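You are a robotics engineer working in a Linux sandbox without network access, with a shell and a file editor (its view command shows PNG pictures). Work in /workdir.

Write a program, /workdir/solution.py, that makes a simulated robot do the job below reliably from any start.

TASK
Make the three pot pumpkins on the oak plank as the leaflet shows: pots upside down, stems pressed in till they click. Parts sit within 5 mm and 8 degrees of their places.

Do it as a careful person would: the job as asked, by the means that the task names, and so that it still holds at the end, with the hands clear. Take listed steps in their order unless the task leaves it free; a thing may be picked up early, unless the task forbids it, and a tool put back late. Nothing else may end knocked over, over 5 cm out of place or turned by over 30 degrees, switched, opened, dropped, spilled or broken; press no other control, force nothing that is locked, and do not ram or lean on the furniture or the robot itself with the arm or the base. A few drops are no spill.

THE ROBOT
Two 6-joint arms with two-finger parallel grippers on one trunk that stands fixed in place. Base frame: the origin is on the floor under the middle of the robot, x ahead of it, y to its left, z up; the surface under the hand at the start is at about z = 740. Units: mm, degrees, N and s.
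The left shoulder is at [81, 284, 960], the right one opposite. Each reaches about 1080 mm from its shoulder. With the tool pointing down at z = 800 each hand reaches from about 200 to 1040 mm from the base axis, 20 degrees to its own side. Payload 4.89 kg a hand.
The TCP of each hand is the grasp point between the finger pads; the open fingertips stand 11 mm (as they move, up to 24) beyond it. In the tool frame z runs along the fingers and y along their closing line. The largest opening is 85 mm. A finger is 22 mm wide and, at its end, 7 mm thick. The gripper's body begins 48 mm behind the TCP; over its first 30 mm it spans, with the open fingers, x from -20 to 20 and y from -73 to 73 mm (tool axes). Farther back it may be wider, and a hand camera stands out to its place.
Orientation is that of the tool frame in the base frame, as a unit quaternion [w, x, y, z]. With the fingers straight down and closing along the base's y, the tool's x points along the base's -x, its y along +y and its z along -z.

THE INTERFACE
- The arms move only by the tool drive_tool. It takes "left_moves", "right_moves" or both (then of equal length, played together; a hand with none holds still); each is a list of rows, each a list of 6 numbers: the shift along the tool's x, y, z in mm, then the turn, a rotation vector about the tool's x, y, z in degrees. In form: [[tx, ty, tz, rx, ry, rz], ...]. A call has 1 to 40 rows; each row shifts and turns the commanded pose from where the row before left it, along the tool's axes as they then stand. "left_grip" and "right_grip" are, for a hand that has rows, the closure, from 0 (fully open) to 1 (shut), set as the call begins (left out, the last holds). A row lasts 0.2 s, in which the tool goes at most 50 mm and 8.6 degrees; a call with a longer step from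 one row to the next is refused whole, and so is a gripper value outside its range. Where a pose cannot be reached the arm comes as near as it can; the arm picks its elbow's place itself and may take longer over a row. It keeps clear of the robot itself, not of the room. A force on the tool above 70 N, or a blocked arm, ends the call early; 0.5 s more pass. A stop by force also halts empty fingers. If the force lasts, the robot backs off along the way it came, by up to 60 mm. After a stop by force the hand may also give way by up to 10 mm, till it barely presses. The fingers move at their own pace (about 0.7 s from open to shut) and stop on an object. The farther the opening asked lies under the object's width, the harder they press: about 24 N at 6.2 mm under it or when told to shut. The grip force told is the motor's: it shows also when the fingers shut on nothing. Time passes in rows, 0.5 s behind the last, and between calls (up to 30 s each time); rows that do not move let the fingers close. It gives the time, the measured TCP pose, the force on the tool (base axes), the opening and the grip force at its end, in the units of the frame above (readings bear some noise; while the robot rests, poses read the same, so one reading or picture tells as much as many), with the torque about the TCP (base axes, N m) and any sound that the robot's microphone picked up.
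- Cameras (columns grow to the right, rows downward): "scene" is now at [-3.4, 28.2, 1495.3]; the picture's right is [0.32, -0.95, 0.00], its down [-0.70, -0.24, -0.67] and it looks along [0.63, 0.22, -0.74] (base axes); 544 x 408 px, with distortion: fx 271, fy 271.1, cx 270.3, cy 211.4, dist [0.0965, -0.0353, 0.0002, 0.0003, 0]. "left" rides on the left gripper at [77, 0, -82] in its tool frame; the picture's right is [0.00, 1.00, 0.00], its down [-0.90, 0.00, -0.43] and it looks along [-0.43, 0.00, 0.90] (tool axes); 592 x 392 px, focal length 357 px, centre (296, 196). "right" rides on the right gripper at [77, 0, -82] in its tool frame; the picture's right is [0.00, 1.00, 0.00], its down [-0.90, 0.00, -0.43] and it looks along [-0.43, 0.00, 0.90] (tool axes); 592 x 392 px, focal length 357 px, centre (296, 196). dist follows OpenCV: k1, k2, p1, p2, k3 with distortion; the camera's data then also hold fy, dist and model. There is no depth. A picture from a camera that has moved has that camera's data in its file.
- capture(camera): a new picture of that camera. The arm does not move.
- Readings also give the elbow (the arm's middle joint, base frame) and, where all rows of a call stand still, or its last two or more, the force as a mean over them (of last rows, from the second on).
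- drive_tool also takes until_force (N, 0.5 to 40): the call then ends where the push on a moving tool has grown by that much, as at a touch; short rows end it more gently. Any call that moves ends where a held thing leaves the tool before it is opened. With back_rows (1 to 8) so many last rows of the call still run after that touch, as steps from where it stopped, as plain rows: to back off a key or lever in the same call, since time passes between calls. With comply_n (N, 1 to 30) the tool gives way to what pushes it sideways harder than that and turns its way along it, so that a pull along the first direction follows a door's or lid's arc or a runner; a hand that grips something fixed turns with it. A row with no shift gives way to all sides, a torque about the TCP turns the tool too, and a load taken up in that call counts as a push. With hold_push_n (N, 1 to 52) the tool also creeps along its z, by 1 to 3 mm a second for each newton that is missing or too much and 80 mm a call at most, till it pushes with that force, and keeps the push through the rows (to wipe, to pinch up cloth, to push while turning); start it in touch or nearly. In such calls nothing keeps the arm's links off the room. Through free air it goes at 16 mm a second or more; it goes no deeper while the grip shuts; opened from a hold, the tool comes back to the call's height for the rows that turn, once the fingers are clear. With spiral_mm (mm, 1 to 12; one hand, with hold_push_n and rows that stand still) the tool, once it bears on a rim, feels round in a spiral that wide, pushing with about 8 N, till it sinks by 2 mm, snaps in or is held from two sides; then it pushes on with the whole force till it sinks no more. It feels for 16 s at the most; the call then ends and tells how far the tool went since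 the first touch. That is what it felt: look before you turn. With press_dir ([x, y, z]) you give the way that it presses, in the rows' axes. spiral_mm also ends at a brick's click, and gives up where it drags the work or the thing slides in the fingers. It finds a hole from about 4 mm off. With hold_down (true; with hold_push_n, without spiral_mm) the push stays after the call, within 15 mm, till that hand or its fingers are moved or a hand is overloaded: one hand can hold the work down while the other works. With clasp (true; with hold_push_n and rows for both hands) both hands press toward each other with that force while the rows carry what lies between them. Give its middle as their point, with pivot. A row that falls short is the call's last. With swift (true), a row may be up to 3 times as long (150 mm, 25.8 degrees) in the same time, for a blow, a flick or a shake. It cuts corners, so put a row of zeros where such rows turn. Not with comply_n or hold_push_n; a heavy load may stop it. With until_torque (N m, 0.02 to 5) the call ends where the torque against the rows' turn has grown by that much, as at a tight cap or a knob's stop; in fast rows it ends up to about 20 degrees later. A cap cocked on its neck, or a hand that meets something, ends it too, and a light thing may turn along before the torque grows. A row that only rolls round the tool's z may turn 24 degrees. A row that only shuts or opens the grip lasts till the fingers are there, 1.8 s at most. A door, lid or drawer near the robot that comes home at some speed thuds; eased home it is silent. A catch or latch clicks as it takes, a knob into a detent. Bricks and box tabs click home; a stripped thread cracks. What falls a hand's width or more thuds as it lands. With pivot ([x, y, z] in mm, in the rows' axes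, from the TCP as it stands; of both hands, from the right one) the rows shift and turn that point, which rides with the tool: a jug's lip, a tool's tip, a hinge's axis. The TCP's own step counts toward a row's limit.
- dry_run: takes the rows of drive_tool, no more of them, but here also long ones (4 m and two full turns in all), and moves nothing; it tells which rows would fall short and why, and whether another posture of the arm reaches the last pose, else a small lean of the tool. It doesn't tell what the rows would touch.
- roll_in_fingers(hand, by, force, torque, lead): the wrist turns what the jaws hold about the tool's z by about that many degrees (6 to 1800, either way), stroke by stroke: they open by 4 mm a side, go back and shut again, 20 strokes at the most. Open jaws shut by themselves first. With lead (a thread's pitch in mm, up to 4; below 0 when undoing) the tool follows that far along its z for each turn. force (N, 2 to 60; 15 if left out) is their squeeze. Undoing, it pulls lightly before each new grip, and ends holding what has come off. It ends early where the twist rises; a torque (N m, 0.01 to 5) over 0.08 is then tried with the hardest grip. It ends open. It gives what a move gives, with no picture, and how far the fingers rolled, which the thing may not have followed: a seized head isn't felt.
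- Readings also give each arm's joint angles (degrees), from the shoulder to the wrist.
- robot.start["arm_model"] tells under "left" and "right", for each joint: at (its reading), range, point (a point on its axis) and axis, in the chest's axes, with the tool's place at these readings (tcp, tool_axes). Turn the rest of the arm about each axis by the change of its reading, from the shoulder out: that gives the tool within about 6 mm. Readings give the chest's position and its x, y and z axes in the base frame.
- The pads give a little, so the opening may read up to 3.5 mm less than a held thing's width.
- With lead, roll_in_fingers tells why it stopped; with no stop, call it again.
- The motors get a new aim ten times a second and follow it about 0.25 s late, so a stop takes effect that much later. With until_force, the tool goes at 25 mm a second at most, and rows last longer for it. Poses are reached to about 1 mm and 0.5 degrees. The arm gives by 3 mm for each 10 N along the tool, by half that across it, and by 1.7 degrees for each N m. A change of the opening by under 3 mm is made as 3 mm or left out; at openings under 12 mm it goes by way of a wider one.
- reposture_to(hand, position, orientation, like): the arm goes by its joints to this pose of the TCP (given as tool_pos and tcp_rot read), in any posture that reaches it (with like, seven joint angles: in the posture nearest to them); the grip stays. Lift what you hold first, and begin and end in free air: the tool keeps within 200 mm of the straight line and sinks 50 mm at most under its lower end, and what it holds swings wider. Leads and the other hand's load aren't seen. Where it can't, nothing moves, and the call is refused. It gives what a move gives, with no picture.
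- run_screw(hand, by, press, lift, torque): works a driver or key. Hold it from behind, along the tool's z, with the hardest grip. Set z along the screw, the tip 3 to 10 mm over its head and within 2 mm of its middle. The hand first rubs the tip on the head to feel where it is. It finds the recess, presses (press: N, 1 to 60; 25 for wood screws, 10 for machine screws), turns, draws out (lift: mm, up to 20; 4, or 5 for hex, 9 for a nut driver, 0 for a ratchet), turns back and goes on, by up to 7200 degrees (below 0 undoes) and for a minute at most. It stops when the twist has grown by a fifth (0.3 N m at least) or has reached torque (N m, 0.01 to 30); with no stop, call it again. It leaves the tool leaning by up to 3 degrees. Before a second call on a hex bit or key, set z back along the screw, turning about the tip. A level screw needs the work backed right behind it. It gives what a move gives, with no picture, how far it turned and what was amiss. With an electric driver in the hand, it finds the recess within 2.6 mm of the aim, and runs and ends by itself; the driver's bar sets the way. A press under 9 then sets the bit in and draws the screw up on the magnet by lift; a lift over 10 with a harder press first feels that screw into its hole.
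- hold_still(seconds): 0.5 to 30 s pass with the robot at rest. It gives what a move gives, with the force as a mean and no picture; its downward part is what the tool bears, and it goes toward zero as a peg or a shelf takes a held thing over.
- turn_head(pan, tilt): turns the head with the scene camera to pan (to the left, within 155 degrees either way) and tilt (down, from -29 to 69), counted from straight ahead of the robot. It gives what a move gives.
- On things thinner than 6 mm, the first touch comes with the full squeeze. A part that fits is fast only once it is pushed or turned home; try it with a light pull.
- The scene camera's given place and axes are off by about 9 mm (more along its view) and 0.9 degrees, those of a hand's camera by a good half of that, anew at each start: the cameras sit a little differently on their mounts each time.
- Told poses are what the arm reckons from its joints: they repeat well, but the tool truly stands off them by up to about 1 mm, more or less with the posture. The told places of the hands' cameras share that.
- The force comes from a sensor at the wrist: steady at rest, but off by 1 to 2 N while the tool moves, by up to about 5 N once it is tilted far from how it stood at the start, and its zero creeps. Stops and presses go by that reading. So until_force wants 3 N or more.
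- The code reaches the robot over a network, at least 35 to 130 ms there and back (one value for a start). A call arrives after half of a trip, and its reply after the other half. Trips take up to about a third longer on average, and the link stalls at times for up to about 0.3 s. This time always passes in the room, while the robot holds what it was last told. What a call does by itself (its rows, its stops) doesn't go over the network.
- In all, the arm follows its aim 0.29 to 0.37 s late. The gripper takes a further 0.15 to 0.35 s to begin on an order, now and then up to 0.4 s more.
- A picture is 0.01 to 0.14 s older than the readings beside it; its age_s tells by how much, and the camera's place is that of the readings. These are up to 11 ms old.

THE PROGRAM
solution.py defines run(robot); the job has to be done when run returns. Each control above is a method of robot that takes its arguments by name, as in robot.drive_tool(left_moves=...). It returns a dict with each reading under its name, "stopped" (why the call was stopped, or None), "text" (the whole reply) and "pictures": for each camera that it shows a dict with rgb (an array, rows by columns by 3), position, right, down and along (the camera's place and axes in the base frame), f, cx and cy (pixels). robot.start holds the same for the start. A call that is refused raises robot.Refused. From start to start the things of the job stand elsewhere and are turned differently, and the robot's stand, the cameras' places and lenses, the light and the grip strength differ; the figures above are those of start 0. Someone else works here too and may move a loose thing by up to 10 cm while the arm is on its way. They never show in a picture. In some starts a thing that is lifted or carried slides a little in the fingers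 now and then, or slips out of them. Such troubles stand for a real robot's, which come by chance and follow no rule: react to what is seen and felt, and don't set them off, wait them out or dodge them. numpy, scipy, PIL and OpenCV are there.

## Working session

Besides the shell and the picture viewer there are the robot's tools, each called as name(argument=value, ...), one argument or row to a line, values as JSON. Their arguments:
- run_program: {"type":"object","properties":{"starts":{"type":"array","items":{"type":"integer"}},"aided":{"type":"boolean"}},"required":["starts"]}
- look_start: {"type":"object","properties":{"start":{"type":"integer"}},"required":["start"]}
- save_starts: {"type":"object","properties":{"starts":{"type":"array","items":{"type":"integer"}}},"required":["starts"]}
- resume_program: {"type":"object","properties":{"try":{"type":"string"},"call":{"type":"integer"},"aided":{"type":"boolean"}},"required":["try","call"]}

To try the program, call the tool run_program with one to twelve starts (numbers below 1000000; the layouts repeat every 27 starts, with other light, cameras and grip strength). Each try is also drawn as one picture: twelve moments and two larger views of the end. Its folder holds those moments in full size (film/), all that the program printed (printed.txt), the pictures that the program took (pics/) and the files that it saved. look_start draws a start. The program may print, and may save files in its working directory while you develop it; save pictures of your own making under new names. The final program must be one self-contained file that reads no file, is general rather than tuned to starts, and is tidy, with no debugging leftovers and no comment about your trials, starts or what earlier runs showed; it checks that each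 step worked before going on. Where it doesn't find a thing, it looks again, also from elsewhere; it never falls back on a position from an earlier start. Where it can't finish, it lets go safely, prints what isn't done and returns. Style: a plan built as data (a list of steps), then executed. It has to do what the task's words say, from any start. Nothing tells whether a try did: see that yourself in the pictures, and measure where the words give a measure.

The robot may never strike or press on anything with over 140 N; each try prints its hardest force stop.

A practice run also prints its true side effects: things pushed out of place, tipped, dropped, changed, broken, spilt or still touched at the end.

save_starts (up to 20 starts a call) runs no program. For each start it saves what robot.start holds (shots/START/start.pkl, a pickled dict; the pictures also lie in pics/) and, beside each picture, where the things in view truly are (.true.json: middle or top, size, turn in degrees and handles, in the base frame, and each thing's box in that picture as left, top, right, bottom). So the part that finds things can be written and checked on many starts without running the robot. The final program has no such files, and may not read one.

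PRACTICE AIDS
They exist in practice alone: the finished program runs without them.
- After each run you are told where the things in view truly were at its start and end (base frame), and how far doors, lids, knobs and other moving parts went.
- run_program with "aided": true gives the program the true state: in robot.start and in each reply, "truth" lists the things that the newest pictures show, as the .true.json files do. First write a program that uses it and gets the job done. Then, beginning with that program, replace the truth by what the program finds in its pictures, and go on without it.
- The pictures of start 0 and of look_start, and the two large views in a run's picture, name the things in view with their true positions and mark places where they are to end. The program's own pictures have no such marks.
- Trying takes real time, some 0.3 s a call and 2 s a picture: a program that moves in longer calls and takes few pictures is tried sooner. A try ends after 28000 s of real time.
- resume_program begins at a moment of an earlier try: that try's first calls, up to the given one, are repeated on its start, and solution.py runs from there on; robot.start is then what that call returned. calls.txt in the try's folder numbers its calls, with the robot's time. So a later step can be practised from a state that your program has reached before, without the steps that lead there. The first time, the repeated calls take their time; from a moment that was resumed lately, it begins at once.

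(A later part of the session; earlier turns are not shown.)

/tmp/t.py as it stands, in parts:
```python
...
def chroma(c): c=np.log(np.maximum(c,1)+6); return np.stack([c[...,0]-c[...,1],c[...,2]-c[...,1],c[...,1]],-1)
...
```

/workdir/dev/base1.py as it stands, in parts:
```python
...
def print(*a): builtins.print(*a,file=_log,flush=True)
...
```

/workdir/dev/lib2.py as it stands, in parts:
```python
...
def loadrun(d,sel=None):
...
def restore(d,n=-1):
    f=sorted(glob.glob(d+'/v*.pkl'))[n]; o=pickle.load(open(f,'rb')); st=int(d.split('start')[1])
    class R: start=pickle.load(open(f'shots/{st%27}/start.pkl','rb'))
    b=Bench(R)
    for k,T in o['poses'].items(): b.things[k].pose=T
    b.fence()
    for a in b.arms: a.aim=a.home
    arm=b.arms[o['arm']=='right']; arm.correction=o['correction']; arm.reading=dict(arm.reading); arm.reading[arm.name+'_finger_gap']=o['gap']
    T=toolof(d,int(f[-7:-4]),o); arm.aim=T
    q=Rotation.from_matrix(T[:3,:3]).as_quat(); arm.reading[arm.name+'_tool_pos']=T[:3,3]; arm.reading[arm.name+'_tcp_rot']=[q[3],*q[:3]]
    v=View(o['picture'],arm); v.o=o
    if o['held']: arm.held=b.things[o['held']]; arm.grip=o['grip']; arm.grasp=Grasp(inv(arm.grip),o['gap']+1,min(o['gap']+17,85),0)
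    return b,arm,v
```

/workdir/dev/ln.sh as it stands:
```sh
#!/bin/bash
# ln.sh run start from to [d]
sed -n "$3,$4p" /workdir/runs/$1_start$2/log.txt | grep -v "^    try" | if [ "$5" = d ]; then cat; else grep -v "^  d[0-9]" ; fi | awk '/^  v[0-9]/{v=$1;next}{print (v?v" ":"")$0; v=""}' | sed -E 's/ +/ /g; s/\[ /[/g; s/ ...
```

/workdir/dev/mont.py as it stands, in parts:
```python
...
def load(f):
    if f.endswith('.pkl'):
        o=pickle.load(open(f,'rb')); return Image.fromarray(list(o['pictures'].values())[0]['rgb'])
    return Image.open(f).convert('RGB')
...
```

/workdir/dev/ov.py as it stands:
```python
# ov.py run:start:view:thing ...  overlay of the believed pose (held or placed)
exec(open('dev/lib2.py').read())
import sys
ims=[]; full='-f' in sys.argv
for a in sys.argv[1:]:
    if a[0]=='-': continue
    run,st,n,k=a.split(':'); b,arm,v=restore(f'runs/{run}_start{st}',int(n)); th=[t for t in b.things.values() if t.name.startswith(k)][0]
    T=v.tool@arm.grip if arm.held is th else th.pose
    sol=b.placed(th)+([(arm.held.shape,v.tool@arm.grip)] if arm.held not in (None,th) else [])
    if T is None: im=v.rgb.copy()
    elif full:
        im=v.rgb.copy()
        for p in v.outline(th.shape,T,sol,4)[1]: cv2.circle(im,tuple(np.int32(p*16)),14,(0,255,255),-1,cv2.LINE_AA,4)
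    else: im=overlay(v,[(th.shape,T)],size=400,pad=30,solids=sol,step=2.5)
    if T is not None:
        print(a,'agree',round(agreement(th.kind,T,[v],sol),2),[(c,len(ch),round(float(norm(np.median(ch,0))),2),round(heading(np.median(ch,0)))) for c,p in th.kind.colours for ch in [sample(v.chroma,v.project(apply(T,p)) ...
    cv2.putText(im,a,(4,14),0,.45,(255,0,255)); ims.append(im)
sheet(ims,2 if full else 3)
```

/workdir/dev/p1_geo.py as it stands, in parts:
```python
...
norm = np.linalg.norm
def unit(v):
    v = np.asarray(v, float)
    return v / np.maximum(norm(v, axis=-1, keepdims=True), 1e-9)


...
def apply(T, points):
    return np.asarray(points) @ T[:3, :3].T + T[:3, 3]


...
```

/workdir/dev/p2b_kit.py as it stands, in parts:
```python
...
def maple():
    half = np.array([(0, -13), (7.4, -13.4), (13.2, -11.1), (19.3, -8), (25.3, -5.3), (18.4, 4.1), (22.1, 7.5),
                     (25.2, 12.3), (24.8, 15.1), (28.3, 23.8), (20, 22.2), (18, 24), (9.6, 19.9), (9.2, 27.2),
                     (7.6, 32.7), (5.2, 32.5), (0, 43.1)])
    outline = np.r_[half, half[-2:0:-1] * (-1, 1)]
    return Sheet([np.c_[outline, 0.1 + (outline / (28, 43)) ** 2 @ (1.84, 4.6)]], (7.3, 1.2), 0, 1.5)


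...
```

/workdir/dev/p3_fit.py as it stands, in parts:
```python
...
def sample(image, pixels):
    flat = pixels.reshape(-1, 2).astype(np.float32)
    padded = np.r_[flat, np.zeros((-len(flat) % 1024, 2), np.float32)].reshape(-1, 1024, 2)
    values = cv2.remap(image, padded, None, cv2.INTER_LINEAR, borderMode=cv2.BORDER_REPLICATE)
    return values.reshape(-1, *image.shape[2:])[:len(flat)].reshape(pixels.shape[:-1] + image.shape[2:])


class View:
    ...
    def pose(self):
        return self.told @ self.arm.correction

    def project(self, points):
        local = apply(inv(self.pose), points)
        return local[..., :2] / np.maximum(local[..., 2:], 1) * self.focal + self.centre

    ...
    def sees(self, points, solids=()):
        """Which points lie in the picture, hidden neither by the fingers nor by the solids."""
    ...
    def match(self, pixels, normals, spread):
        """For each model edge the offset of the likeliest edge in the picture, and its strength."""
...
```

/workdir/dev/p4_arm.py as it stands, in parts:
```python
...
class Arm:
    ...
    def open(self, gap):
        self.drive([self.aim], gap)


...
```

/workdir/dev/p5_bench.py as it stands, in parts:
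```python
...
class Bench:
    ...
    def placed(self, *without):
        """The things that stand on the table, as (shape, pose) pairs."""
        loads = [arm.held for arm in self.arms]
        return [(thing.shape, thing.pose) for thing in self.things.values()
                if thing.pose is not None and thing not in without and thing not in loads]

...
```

```bash
cd /workdir; echo --67; grep -nE "^(calibrated|first|stock|measure plank|search.* plank|confirm plank)" runs/017_start67/log.txt | sed -E 's/ +/ /g' | cut -c1-150 | head -40; echo --69; dev/ln.sh 017 69 596 630 d
```

```text
--67
23:first board m=0.38 e=0.42 n=1133 at [757.1 259. 754. ] tilt 0 yaw -92 ERR [-7.9 -1. -1. ] true tilt 0 yaw -92.0
24:first plank m=0.46 e=0.50 n=482 at [932.2 238.1 751.7] tilt 0 yaw -92 ERR [-8.8 -2.9 -0.3] true tilt 0 yaw -91.0
41:calibrated left [-0.1 4.2 3.6 -0.1 -0.3 -0.3] 607 0.28
59:calibrated right [ 8.4 1.6 -2.4 -0.3 -0.2 -0.2] 1867 0.15
60:stock board m=0.41 e=0.48 n=3616 at [764.7 259.5 754.1] tilt 0 yaw -91 ERR [-0.3 -0.5 -0.9] true tilt 0 yaw -92.0
61:stock plank m=0.39 e=0.45 n=1892 at [940.4 238.6 749.9] tilt 0 yaw -92 ERR [-0.6 -2.4 -2.1] true tilt 0 yaw -91.0
62:stock large pot m=0.42 e=0.71 n=256 at [772.4 593.1 787. ] tilt 180 yaw -91 ERR [-0.6 -1.9 -3. ] true tilt 180 yaw -92.0
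63:stock middle pot m=0.37 e=0.68 n=309 at [769.1 482.9 782.3] tilt 180 yaw -91 ERR [-1.9 -2.1 -1.7] true tilt 180 yaw -92.0
64:stock little pot m=0.41 e=0.58 n=799 at [766.3 386. 777.6] tilt 180 yaw -91 ERR [-1.7 -2. -0.4] true tilt 180 yaw -92.0
65:stock first collar m=0.45 e=0.47 n=1096 at [715.2 175.6 760. ] tilt 0 yaw -92 ERR [ 0.2 -0.4 -1. ] true tilt 0 yaw -92.0
66:stock second collar m=0.44 e=0.46 n=1638 at [713.7 85.8 760.6] tilt 0 yaw -91 ERR [ 0.7 -0.2 -0.4] true tilt 0 yaw -92.0
67:stock third collar m=0.52 e=0.54 n=1445 at [711.5 -4. 760.1] tilt 0 yaw -91 ERR [ 0.5 -0. -0.9] true tilt 0 yaw -92.0
68:stock green leaf m=0.43 e=0.49 n=1183 at [810.9 172.4 763.4] tilt 0 yaw -92 ERR [-1.1 -0.6 -2.6] true tilt 0 yaw -92.0
69:stock yellow leaf m=0.38 e=0.45 n=1287 at [809.1 83.2 766.3] tilt 0 yaw -92 ERR [0.1 0.2 0.3] true tilt 0 yaw -92.0
70:stock red leaf m=0.46 e=0.58 n=1509 at [808.5 -6.6 765.3] tilt 0 yaw -91 ERR [ 1.5 -0.6 -0.7] true tilt 0 yaw -92.0
79:stock birch stem m=0.44 e=0.50 n=836 at [ 690.4 -169.5 749.6] tilt 89 yaw 77 ERR [ 1.4 -0.5 0.6] true tilt 91 yaw 77.0
88:stock cork stem m=0.62 e=0.66 n=526 at [ 890.2 -144.5 750.8] tilt 91 yaw 68 ERR [ 1.2 -0.5 -0.2] true tilt 90 yaw -25.0
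97:stock knob stem m=0.60 e=0.66 n=668 at [ 872.2 -104.7 754.9] tilt 85 yaw 13 ERR [ 1.2 0.3 -0.1] true tilt 86 yaw -81.0
104:measure plank m=0.34 e=0.58 n=584 at [939.4 239.1 750.7] tilt 0 yaw -92 ERR [-1.6 -1.9 -1.3] true tilt 0 yaw -91.0
147:confirm plank m=0.10 e=0.45 n=39 at [939.3 239.5 751.3] tilt 0 yaw -92 ERR [-1.7 -1.5 -0.7] true tilt 0 yaw -91.0
164:measure plank m=0.32 e=0.58 n=417 at [938.6 239. 751.4] tilt 0 yaw -92 ERR [-2.4 -2. -0.6] true tilt 0 yaw -91.0
208:confirm plank m=0.08 e=0.30 n=55 at [937.4 239.7 751.3] tilt 0 yaw -92 ERR [-3.6 -1.3 -0.7] true tilt 0 yaw -91.0
229:measure plank m=0.31 e=0.58 n=418 at [939. 239.2 751.5] tilt 0 yaw -92 ERR [-2. -1.8 -0.5] true tilt 0 yaw -91.0
251:confirm plank m=0.07 e=0.33 n=48 at [938.1 239.7 751. ] tilt 0 yaw -92 ERR [-2.9 -1.3 -1. ] true tilt 0 yaw -91.0
261:measure plank m=0.29 e=0.59 n=292 at [938.8 239. 751.5] tilt 0 yaw -92 ERR [-2.2 -2. -0.5] true tilt 0 yaw -91.0
270:search near plank m=0.10 e=0.15 n=127 at [836.5 506.6 752.6] tilt 0 yaw -87 ERR [-104.5 265.6 0.6] true tilt 0 yaw -91.0
277:measure plank m=0.37 e=0.65 n=489 at [940.5 239.1 749.9] tilt 0 yaw -92 ERR [-0.5 -1.9 -2.1] true tilt 0 yaw -91.0
299:confirm plank m=0.27 e=0.60 n=92 at [940.6 239.9 749.7] tilt 0 yaw -92 ERR [-0.4 -1.1 -2.3] true tilt 0 yaw -91.0
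316:measure plank m=0.40 e=0.60 n=288 at [938.8 239. 750.8] tilt 0 yaw -92 ERR [-2.2 -2. -1.2] true tilt 0 yaw -91.0
359:confirm plank m=0.15 e=0.45 n=82 at [937.5 238.7 751. ] tilt 0 yaw -92 ERR [-3.5 -2.3 -1. ] true tilt 0 yaw -91.0
426:measure plank m=0.26 e=0.45 n=298 at [938.4 239.1 751.2] tilt 0 yaw 88 ERR [-2.6 -1.9 -0.8] true tilt 0 yaw -91.0
435:search near plank m=0.15 e=0.20 n=148 at [795.7 -15.6 752.6] tilt 0 yaw -100 ERR [-145.3 -256.6 0.6] true tilt 0 yaw -91.0
442:measure plank m=0.26 e=0.48 n=565 at [940.4 238.6 749.6] tilt 0 yaw 88 ERR [-0.6 -2.4 -2.4] true tilt 0 yaw -91.0
451:search near plank m=0.26 e=0.49 n=563 at [940.4 238.6 749.4] tilt 0 yaw 88 ERR [-0.6 -2.4 -2.6] true tilt 0 yaw -91.0
464:search plank m=0.15 e=0.20 n=144 at [795.4 -16.4 752.7] tilt 0 yaw -101 ERR [-145.6 -257.4 0.7] true tilt 0 yaw -91.0
477:search plank m=0.12 e=0.18 n=431 at [808.4 93.4 752.4] tilt 0 yaw -100 ERR [-132.6 -147.6 0.4] true tilt 0 yaw -91.0
490:search plank m=0.14 e=0.19 n=127 at [808.7 99.4 752.7] tilt 0 yaw -101 ERR [-132.3 -141.6 0.7] true tilt 0 yaw -91.0
503:search plank m=0.10 e=0.13 n=141 at [645. 421.4 752.6] tilt 0 yaw 84 ERR [-296. 180.4 0.6] true tilt 0 yaw -91.0
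516:search plank m=0.12 e=0.15 n=109 at [662.7 96.1 752.7] tilt 0 yaw 84 ERR [-278.3 -144.9 0.7] true tilt 0 yaw -91.0
529:search plank m=0.09 e=0.18 n=482 at [893.6 16.7 752.1] tilt 0 yaw 130 ERR [ -47.4 -224.3 0.1] true tilt 0 yaw -91.0
--69
v122 confirm red leaf e=0.80 n=133 at [878.1 -116.8 765.1] tilt 0 yaw -90 ERR [1.1 -0.8 -0.9] T 0 yaw -90.0
 d366 r n=1 to [881.2 -116.8 830.7] err [0.2 -0.3 -0.5] F [0.2, -1.4, 1.2] gap 73.2 0.1 g0.15 
 d367 r n=1 to [881.2 -116.8 830.7] err [0.2 -0.2 -0.4] F [0.0, -1.5, 0.9] gap 73.2 0.0 g0.15 
 d368 r n=14 to [886. -116.7 778.] err [0.3 -0.1 -0.3] F [0.2, -1.6, 1.1] gap 73.2 0.0 {force: 6} 
 d369 r n=1 to [886. -116.7 778.] err [0.2 -0.1 -0.3] F [0.8, -1.9, 1.3] gap 55.2 26.3 g1.0 
 d370 r n=5 to [886. -116.7 808.] err [0.5 -0.3 0.3] F [-0.3, -1.4, 0.9] gap 55.2 27.3  
v123 hold red leaf e=0.76 n=126 at [878.4 -117.4 795.8] tilt 1 yaw -91 ERR [1.4 -0.4 -1.2] T 1 yaw -91.0 change [-0.1 -0.4 0. 0.9 0.8 0.6]
plan red leaf 4 [(0, R, 276, 0.0, 7.9, 6), (56, R, 276, 0.0, 7.3, 6), (56, L, 36, 0.4, 8.4, 25), (145, L, 36, 0.8, 6.0, 25)]
 d372 r n=20 to [855.9 -95.8 806.9] err [0.6 -0.4 -0.1] F [-0.1, -2.2, 0.7] gap 55.2 26.8  
v124 hold red leaf e=0.75 n=126 at [859. -105. 794.2] tilt 1 yaw 15 ERR [1. 0. -1.8] T 1 yaw 15.0 change [1.1 0.3 -0.1 0.3 -0.2 0.1]
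confirm board e=0.46 n=147 at [827.2 148.8 754.5] tilt 0 yaw -90 ERR [0.2 -0.2 -0.5] T 0 yaw -90.0
 d374 r n=1 to [855.9 -94.3 804.8] err [-0.8 -0.1 0.1] F [0.3, -1.6, 1.3] gap 55.2 26.4  
 d375 r n=13 to [855.9 -94.3 776.3] err [0.5 -0. 2.5] F [-0.5, -2.1, 1.5] gap 54.0 24.7 {force: 4.5} STOP 13 (right hand): 
lowered red leaf 2.0 [0. 0. 0.]
 d376 r n=1 to [855.9 -94.3 778.8] err [0.6 -0. -0.] F [-0.5, -2.1, 1.3] gap 72.9 0.0 g0.15 
 d377 r n=7 to [858.3 -99. 833.6] err [-0.1 0.3 0.3] F [-0.1, -1.8, 0.6] gap 72.9 0.1  
 d378 r n=23 to [857.1 -100.9 868.1] err [0.7 1.1 -0.4] F [-0.1, -1.7, 0.5] gap 85.2 0.2 g0.0 
v125 d380 r n=17 to [857.1 -105.4 868.1] err [0.4 -0.3 -0.] F [0.0, -0.8, 0.9] gap 85.2 0.1 g0.0 
v126 measure red leaf e=0.36 n=256 at [856.3 -102.4 761.7] tilt 14 yaw 9 ERR [2.3 -2.4 -0.3] T 35 yaw 5.0
search near red leaf e=0.36 n=174 at [857.8 -99.9 753.1] tilt 12 yaw 9 ERR [3.8 0.1 -8.9] T 35 yaw 5.0
 d382 r n=25 to [859.1 -97.7 857.] err [-0. -0.3 -0.3] F [-0.3, -2.1, 1.5] gap 85.2 0.0 g0.0 
```

```bash
cd /workdir; python3 dev/ov.py -f 017:70:55:little 017:69:133:red 017:67:39:plank 017:67:43:plank | cut -c1-100
```

```text
017:67:39:plank agree 0.26 [('oak', 3, 0.68, 47)]
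017:67:43:plank agree 0.25 [('oak', 23, 0.66, 45)]
```

View /workdir/pics/a.png

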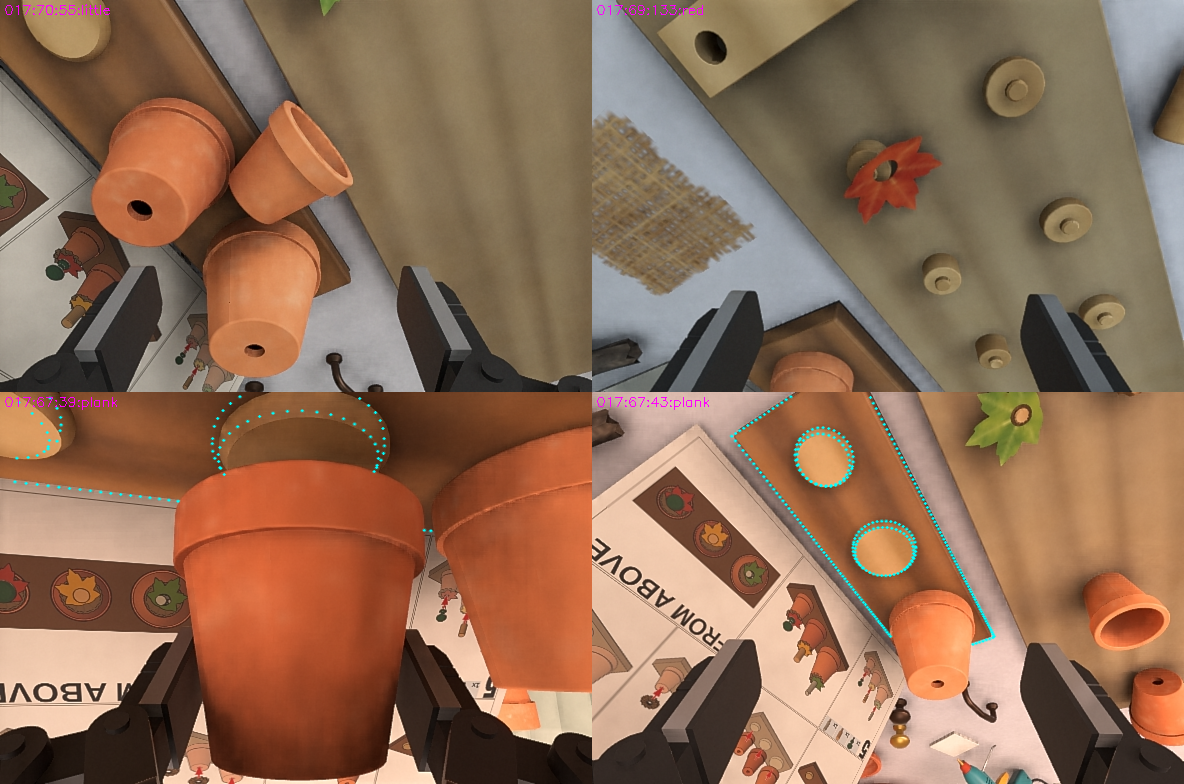

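```bash
cd /workdir; cat > dev/t26.py <<'E'
import glob,re,numpy as np
np.set_printoptions(precision=1,suppress=True,linewidth=200)
for d in sorted(glob.glob('runs/01[57-9]_*')+glob.glob('runs/02*')):
    arm=None; E={'l':[],'r':[]}; cal={}; M={}
    for l in open(d+'/log.txt'):
        m=re.match(r'  d\d+ t=\S+ (\w) ',l)
        if m: arm=m[1]
        m=re.match(r'calibrated (\w)\w+ \[.*\] (\d+) (\S+)',l)
        if m: cal[m[1]]=m[2]+'/'+m[3]
        m=re.match(r'(measure|confirm) (\w+ pot|\w+ collar|plank) m=(\S+) e=(\S+) n=(\d+).*ERR \[(.*?)\]',l)
        if m and float(m[4])>0.45 and int(m[5])>100:
            E[arm].append(np.array(m[6].split(),float))
            if m[1]=='measure': M.setdefault(m[2].split()[-1],[]).append(float(m[3]))
    print(d[-2:],*[f"{a} {cal[a]} n{len(E[a])} {np.mean(E[a],0)} sd {np.std(E[a],0)}" if E[a] else '' for a in 'lr'],{k:min(v) for k,v in M.items()})
E
python3 dev/t26.py | sed -E 's/ +/ /g; s/\[ /[/g'; grep -nE "first collar" runs/017_start68/log.txt | sed -E 's/ +/ /g' | cut -c1-190
```

```text
54 l 899/0.2 n71 [-0.1 0.7 0.4] sd [0.4 0.4 0.6] {'plank': 0.48, 'pot': 0.41, 'collar': 0.51}
55 l 777/0.2 n42 [0. 0.3 0. ] sd [0.3 0.5 0.5] {'plank': 0.55, 'pot': 0.42, 'collar': 0.51}
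56 l 564/0.23 n44 [-0.3 0.5 0.8] sd [0.5 0.5 0.5] {'plank': 0.45, 'pot': 0.33, 'collar': 0.48}
57 l 1066/0.17 n42 [-0.6 -0. 0.1] sd [0.3 0.4 0.6] r 1926/0.13 n2 [-0.5 0.6 0.1] sd [0.5 0.3 0.7] {'plank': 0.45, 'pot': 0.37, 'collar': 0.5}
58 l 810/0.2 n45 [0.4 -0.8 0.3] sd [0.4 0.5 0.6] {'plank': 0.44, 'pot': 0.34, 'collar': 0.5}
59 l 507/0.26 n39 [0.3 0.5 0.4] sd [0.3 0.3 0.5] r 3041/0.18 n7 [-0.8 -0.2 -0.6] sd [0.2 0.2 0.2] {'plank': 0.53, 'pot': 0.4, 'collar': 0.44}
60 l 858/0.18 n39 [-0.1 -0.9 1. ] sd [0.5 0.4 0.6] r 1247/0.23 n6 [0.1 0.4 0.4] sd [0.6 0.2 0.6] {'plank': 0.47, 'pot': 0.36, 'collar': 0.48}
61 l 723/0.19 n44 [0. -0.2 -0.5] sd [0.3 0.2 0.4] {'plank': 0.53, 'pot': 0.42, 'collar': 0.51}
62 l 532/0.23 n44 [-0.5 0.5 1.8] sd [0.4 0.3 0.7] {'plank': 0.47, 'pot': 0.4, 'collar': 0.51}
63 l 713/0.17 n45 [-0.2 -0.9 -0.3] sd [0.5 0.4 0.5] {'plank': 0.51, 'pot': 0.39, 'collar': 0.52}
64 l 901/0.2 n52 [-0.2 0.7 0.4] sd [0.4 0.2 0.5] {'plank': 0.53, 'pot': 0.48, 'collar': 0.55}
65 l 734/0.17 n47 [-0.1 0.8 0.9] sd [0.3 0.4 0.6] r 1600/0.17 n2 [0.7 -0.6 0.2] sd [0.5 0.1 1.1] {'plank': 0.5, 'pot': 0.36, 'collar': 0.51}
66 l 653/0.2 n46 [-0.1 0.4 -0.1] sd [0.4 0.3 0.5] {'plank': 0.46, 'pot': 0.37, 'collar': 0.52}
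67 l 607/0.28 n30 [-1.2 -0.9 -1.3] sd [0.6 0.9 0.6] r 1867/0.15 n2 [1.4 0. -0.2] sd [0. 0.1 0. ] {'plank': 0.26, 'pot': 0.33, 'collar': 0.4}
68 l 704/0.25 n45 [-0.4 -0.9 0.5] sd [0.3 0.5 0.5] r 2238/0.18 n2 [0.9 -0.8 -1.3] sd [0.3 0.4 0. ] {'plank': 0.49, 'pot': 0.38, 'collar': 0.47}
69 l 391/0.2 n35 [-0.7 -1.1 0.7] sd [0.4 0.3 0.5] r 3007/0.15 n5 [0.6 -0.4 0.3] sd [0.3 0.2 0.3] {'plank': 0.48, 'pot': 0.36, 'collar': 0.41}
70 l 1052/0.16 n16 [0.3 -0.2 0.7] sd [0.7 0.5 0.6] r 1609/0.17 n1 [-0.4 -1. -0.3] sd [0. 0. 0.] {'plank': 0.44, 'pot': 0.46}
71 l 716/0.19 n36 [-0.1 -0.6 0.2] sd [0.4 0.4 0.6] r 1560/0.18 n8 [0.4 0.5 -0.1] sd [0.3 0.3 0.5] {'plank': 0.46, 'pot': 0.33, 'collar': 0.47}
72 l 693/0.17 n15 [-1.4 0.4 -0.1] sd [0.4 0.4 0.3] {'plank': 0.39, 'pot': 0.42}
73 l 372/0.28 n46 [-1. -0.3 -1.1] sd [0.4 0.3 0.4] r 2345/0.19 n1 [-0.4 -0.1 0. ] sd [0. 0. 0.] {'plank': 0.52, 'pot': 0.48, 'collar': 0.51}
74 l 1181/0.15 n48 [-0.3 -0.5 0. ] sd [0.4 0.3 0.5] {'plank': 0.5, 'pot': 0.39, 'collar': 0.54}
65:stock first collar m=0.50 e=0.52 n=928 at [727.9 77.4 761.4] tilt 0 yaw -88 ERR [-1.1 -0.6 0.4] true tilt 0 yaw -88.0
345:STEP Step(picture=3, action='set_down', part='first collar', boss=0, turn=0) call 200
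357:plan first collar 32 [(0, 'L', 752, 0.0, 7.0, 10), (15, 'L', 752, 1.4, 1.2, 10)]
360:confirm first collar m=0.51 e=0.52 n=141 at [728. 77.4 761.5] tilt 0 yaw -87 ERR [-1. -0.6 0.5] true tilt 0 yaw -88.0
367:hold first collar m=0.48 e=0.48 n=134 at [727.5 76.8 792.2] tilt 2 yaw -88 ERR [-0.5 -1.2 0.2] true tilt 2 yaw -88.0 change [-0.2 -0.1 -0.8 2.1 0.2 0.2]
368:plan first collar 37 [(0, 'L', 792, 0.0, 4.9, 10), (5, 'L', 792, 0.3, 3.5, 10), (5, 'L', 752, 0.0, 5.7, 10), (15, 'L', 752, 1.4, 1.2, 10)]
371:hold first collar m=0.56 e=0.56 n=135 at [727.2 76.7 789. ] tilt 0 yaw 151 ERR [-0.8 -0.3 1. ] true tilt 0 yaw 151.0 change [-1.1 0.3 0.2 0.3 -0. 0.2]
375:lowered first collar 0.6 [0. 0. 0.]
382:measure first collar m=0.54 e=0.54 n=282 at [728.8 76.8 761.1] tilt 0 yaw 153 ERR [-0.2 -1.2 0.1] true tilt 0 yaw 151.0
383:sits? first collar [ 150.3 -219.8 -82.4] 0.1 62.7
384:plan first collar 32 [(0, 'L', 752, 0.0, 5.9, 10), (15, 'L', 752, 1.4, 1.2, 10)]
387:confirm first collar m=0.51 e=0.52 n=138 at [729. 76.6 761.1] tilt 0 yaw 152 ERR [-0. -1.4 0.1] true tilt 0 yaw 151.0
394:hold first collar m=0.51 e=0.52 n=136 at [729. 77.1 791.6] tilt 1 yaw 152 ERR [ 0. -0.9 0.6] true tilt 1 yaw 151.0 change [-0.5 -0.8 0. -0.9 0.2 0.9]
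395:plan first collar 2 [(0, 'L', 792, 0.0, 5.0, 10), (15, 'L', 792, 1.4, 1.4, 10)]
398:hold first collar m=0.39 e=0.40 n=128 at [946.3 228.2 878.5] tilt 1 yaw 84 ERR [-0.7 -1.8 0.5] true tilt 1 yaw 77.0 change [ 0.2 0.2 -0.9 1.6 -0.7 6. ]
399:hold wide first collar m=0.51 e=0.52 n=130 at [946.6 228.4 878.4] tilt 1 yaw 108 ERR [-0.4 -1.6 0.4] true tilt 1 yaw 77.0 change [ 0.1 -1.6 -0.8 -3.3 -1.2 -17.4]
403:lowered first collar -0.2 [0. 0. 0.]
410:measure first collar m=0.52 e=0.58 n=284 at [948.4 227. 844.4] tilt 0 yaw 90 ERR [-0.6 -1. 0.4] true tilt 0 yaw 59.0
411:sits? first collar [0.3 0. 1.3] 0.1 0.2
500:measure first collar m=0.53 e=0.59 n=282 at [948.1 226.8 844.8] tilt 0 yaw 90 ERR [-0.9 -1.2 0.8] true tilt 0 yaw 59.0
501:sits? first collar [ 0.5 -0.4 1.6] 0.1 0.5
```

```bash
cd /workdir; cat > dev/t27.py <<'E'
# raw chroma of things per run and camera
exec(open('dev/lib2.py').read())
def note(*a): pass
def one(d):
    out=[]; fs=sorted(glob.glob(d+'/v*.pkl'))
    for n in list(range(2,18))+list(range(22,len(fs),4)):
        b,arm,v=restore(d,n if n>=18 else 19); 
        if n<18: v=loadrun(d,[n])[0][n]; v.arm.correction=pickle.load(open(fs[18],'rb'))['correction'] if 0 else v.arm.correction
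        logs=np.log(v.smooth+6); raw=logs[...,:2]-logs[...,1:]; white=(raw-v.chroma)[0,0]
        if n<18 or arm.held: 
            if arm.held: continue
        for th in b.things.values():
            if th.pose is None: continue
            for c,p in th.kind.colours[-1:]:
                P=apply(th.pose,p); ok=v.sees(P,b.placed(th))&v.sees(P+12*unit(v.pose[:3,3]-P),[(th.shape,th.pose)])
                if ok.sum()>=6: out.append((d[-2:],v.arm.name[0],n,c,np.median(sample(raw,v.project(P[ok])),0),white))
    return out
from multiprocessing import Pool
with Pool(2) as p: R=sum(p.map(one,sorted(glob.glob('runs/01[57]_*'))),[])
pickle.dump(R,open('dev/chroma.pkl','wb'))
E
OMP_NUM_THREADS=1 python3 dev/t27.py; cat > dev/t28.py <<'E'
import pickle,numpy as np
np.set_printoptions(precision=2,suppress=True,linewidth=200)
R=pickle.load(open('dev/chroma.pkl','rb'))
cast={}
for k in {r[:2] for r in R}: cast[k]=np.median([r[4] for r in R if r[:2]==k and r[3]=='card' and r[2]<18],0)
wh={k:np.median([r[5] for r in R if r[:2]==k and r[2]<18],0) for k in cast}
print('card-white',np.mean([cast[k]-wh[k] for k in cast],0),np.std([cast[k]-wh[k] for k in cast],0), 'card sd',np.std(list(cast.values()),0))
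card=np.mean([cast[k]-wh[k] for k in cast],0)
for c in sorted({r[3] for r in R}):
    S=[r for r in R if r[3]==c]; s=c+f' {len(S)}'
    for f in (lambda r:r[4], lambda r:r[4]-r[5], lambda r:r[4]-cast[r[:2]]+card):
        A=np.array([f(r) for r in S]); m=np.median(A,0); u=m/np.linalg.norm(m); B=(A-m)@np.array([u,[-u[1],u[0]]]).T
        s+=f' | {np.linalg.norm(m):.2f} {np.degrees(np.arctan2(m[1],m[0])):.0f} p90 {np.percentile(abs(B),90,axis=0)}'
    print(s)
print({k:(cast[k]-card).round(2).tolist() for k in sorted(cast) if k[0] in('67','69','72','54')},{k:wh[k].round(2).tolist() for k in sorted(cast) if k[0] in('67','69','72','54')})
E
python3 dev/t28.py
```

```text
multiprocessing.pool.RemoteTraceback: 
"""
Traceback (most recent call last):
  File "/workdir/dev/t27.py", line 7, in one
    b,arm,v=restore(d,n if n>=18 else 19);
            ~~~~~~~^^^^^^^^^^^^^^^^^^^^^^
  File "<string>", line 44, in restore
  File "p5_bench", line 59, in fence
TypeError: 'NoneType' object is not subscriptable
"""

The above exception was the direct cause of the following exception:

Traceback (most recent call last):
  File "/workdir/dev/t27.py", line 19, in <module>
    with Pool(2) as p: R=sum(p.map(one,sorted(glob.glob('runs/01[57]_*'))),[])
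                             ~~~~~^^^^^^^^^^^^^^^^^^^^^^^^^^^^^^^^^^^^^^^^
TypeError: 'NoneType' object is not subscriptable
Traceback (most recent call last):
  File "/workdir/dev/t28.py", line 3, in <module>
    R=pickle.load(open('dev/chroma.pkl','rb'))
                  ~~~~^^^^^^^^^^^^^^^^^^^^^^^
FileNotFoundError: [Errno 2] No such file or directory: 'dev/chroma.pkl'
```

```bash
cd /workdir; sed -i 's/^    b.fence()$/    if b.plank.pose is not None: b.fence()/' dev/lib2.py; OMP_NUM_THREADS=1 python3 dev/t27.py 2>&1 | tail -3;  python3 dev/t28.py
```

```text
card-white [0.13 0.28] [0.02 0.02] card sd [0.05 0.05]
bark 242 | 0.17 66 p90 [0.11 0.04] | 0.13 74 p90 [0.06 0.02] | 0.14 73 p90 [0.05 0.02]
burlap 1238 | 0.51 58 p90 [0.15 0.27] | 0.47 59 p90 [0.13 0.25] | 0.48 59 p90 [0.16 0.27]
card 620 | 0.34 61 p90 [0.09 0.04] | 0.31 65 p90 [0.06 0.02] | 0.32 65 p90 [0.02 0.01]
clay 1204 | 0.67 40 p90 [0.13 0.07] | 0.62 40 p90 [0.11 0.06] | 0.64 41 p90 [0.09 0.05]
cork 228 | 0.50 59 p90 [0.11 0.04] | 0.48 61 p90 [0.06 0.03] | 0.49 61 p90 [0.06 0.03]
glaze 221 | 0.51 131 p90 [0.16 0.1 ] | 0.53 133 p90 [0.15 0.05] | 0.53 133 p90 [0.16 0.04]
green 434 | 0.81 101 p90 [0.12 0.09] | 0.79 104 p90 [0.12 0.05] | 0.81 103 p90 [0.1  0.03]
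oak 550 | 0.55 49 p90 [0.12 0.05] | 0.50 50 p90 [0.08 0.05] | 0.52 50 p90 [0.05 0.03]
red 458 | 0.93 26 p90 [0.14 0.08] | 0.89 25 p90 [0.12 0.08] | 0.90 26 p90 [0.09 0.07]
yellow 499 | 1.08 76 p90 [0.19 0.07] | 1.04 77 p90 [0.2  0.05] | 1.05 77 p90 [0.18 0.05]
{('54', 'l'): [0.019999999552965164, -0.03999999910593033], ('54', 'r'): [-0.019999999552965164, -0.07000000029802322], ('67', 'l'): [0.1599999964237213, 0.05999999865889549], ('67', 'r'): [0.07999999821186066, 0.009999999776482582], ('69', 'l'): [-0.03999999910593033, -0.03999999910593033], ('69', 'r'): [-0.05000000074505806, -0.05999999865889549], ('72', 'l'): [0.14000000059604645, 0.11999999731779099], ('72', 'r'): [0.019999999552965164, 0.05000000074505806]} {('54', 'l'): [0.029999999329447746, -0.03999999910593033], ('54', 'r'): [-0.019999999552965164, -0.05000000074505806], ('67', 'l'): [0.14000000059604645, 0.05999999865889549], ('67', 'r'): [0.07999999821186066, 0.009999999776482582], ('69', 'l'): [-0.03999999910593033, -0.029999999329447746], ('69', 'r'): [-0.05000000074505806, -0.05000000074505806], ('72', 'l'): [0.029999999329447746, 0.019999999552965164], ('72', 'r'): [0.019999999552965164, 0.05000000074505806]}
```

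```bash
cd /workdir; cat dev/ideal.py | head -60; cat > dev/t29.py <<'E'
exec(open('dev/lib2.py').read())
np.set_printoptions(precision=2,suppress=True,linewidth=200)
R=pickle.load(open('dev/chroma.pkl','rb'))
cast={k:np.median([r[4] for r in R if r[:2]==k and r[3]=='card' and r[2]<18],0)-(0.135,0.29) for k in {r[:2] for r in R}}
E=[]
for d in sorted(glob.glob('runs/01[57]_*')):
    for v in loadrun(d,[0,1])[0].values():
        logs=np.log(v.smooth+6); raw=logs[...,:2]-logs[...,1:]; blue=v.smooth[...,2]*(v.smooth.max(-1)<250)
        E.append([np.median(raw[blue>np.percentile(blue,p)],0)-cast[d[-2:],v.arm.name[0]] for p in (70,85,95)])
E=np.array(E); print(E.mean(0),E.std(0),abs(E-E.mean(0)).max(0))
o=maple().loops[0][:,:2]; m=cv2.moments(np.float32(o)); A=m['m00']; print(A,m['m01']/A, m['m01']/(A-np.pi*7.3**2))
E
python3 dev/t29.py
```

```text
# whole job with ideal perception on a kinematic robot
import sys,os,pickle,json,time,glob
import numpy as np
sys.path.insert(0,'/workdir/dev'); from fake import Fake
def main(n):
    os.makedirs(f'/tmp/id{n}',exist_ok=True); os.chdir(f'/tmp/id{n}')
    G={'__name__':'sol'}; exec(compile(open('/workdir/solution.py').read(),'/workdir/solution.py','exec'),G)
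    B,U=G['Bench'],G['Builder']; P=pickle.load(open(f'/workdir/dev/lay{n}.pkl','rb')); rob=Fake(n,G); st={}
    def survey(s):
        for k,T in P.items(): s.things[k].pose=T
        s.fence()
    def find(s,t):
        size=np.linalg.norm(np.ptp(t.shape.box,axis=0)); ar=t.kind.stands is G['RACK_SPOTS'] and t.kind.period and G['is_level'](t.pose,15)
        if not s.inspect(t.middle,min(150+.6*size,430),(-135,-45,45,135) if ar else (-60,60)): print('NO VIEW',t.name)
        if t.kind.stands and 'stem' not in t.name and t.pose[2,3]>800: t.pose=t.pose.copy(); t.pose[2,3]=st['goal'][2,3]
    B.survey=survey; B.find=find; B.capture=lambda s,a:True; U.confirm=lambda *a:True; U.check_hold=lambda *a:0
    route=B.route
    def rt(s,arm,target,gap):
        r=route(s,arm,target,gap)
        if r is None and sys._getframe(1).f_code.co_name=='travel':
            e=np.array([arm.aim,target]); print('NOROUTE',arm.held and arm.held.name,e[:,:3,3].round().tolist(),arm.inverse(e).round().tolist(),s.room(arm,e,arm.gap).round(1),arm.strain(e).round(1))
            for lv in (0,1):
                t=G['paced'](arm.swing(G['shift'](z=110)@e[0],G['shift'](z=110)@e[1],lv,1),.4); print('  ',s.room(arm,t,arm.gap).round()[::2],arm.strain(t).round()[::2])
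        return r
    B.route=rt
    pick=U.pick
    def pk(s,t,leg): st['w']=leg.grasp.width; st.setdefault('legs',[]).append(t.name[0]+t.name.split()[1][0]+leg.arm.name[0].upper()); return pick(s,t,leg)
    U.pick=pk; goal=U.goal
    def gl(s,step): st['goal']=goal(s,step); return st['goal']
    U.goal=gl; dt=rob.drive_tool
    def drive(**k):
        o=dt(**k)
        for h in ('left','right'):
            if k.get(h+'_grip')==1: o[h+'_finger_gap']=st['w']-1
        o['text']='click'; return o
    rob.drive_tool=drive; t=time.time(); G['run'](rob); print(n,round(time.time()-t),'s sim',rob.o['clock'],' '.join(st['legs']),flush=True)
for n in sys.argv[1:]: main(int(n))
[[0.01 0.01]
 [0.01 0.01]
 [0.   0.01]] [[0.   0.01]
 [0.01 0.01]
 [0.01 0.02]] [[0.01 0.03]
 [0.02 0.04]
 [0.03 0.1 ]]
1803.2399664497389 9.185336528261473 10.125393032328518
```

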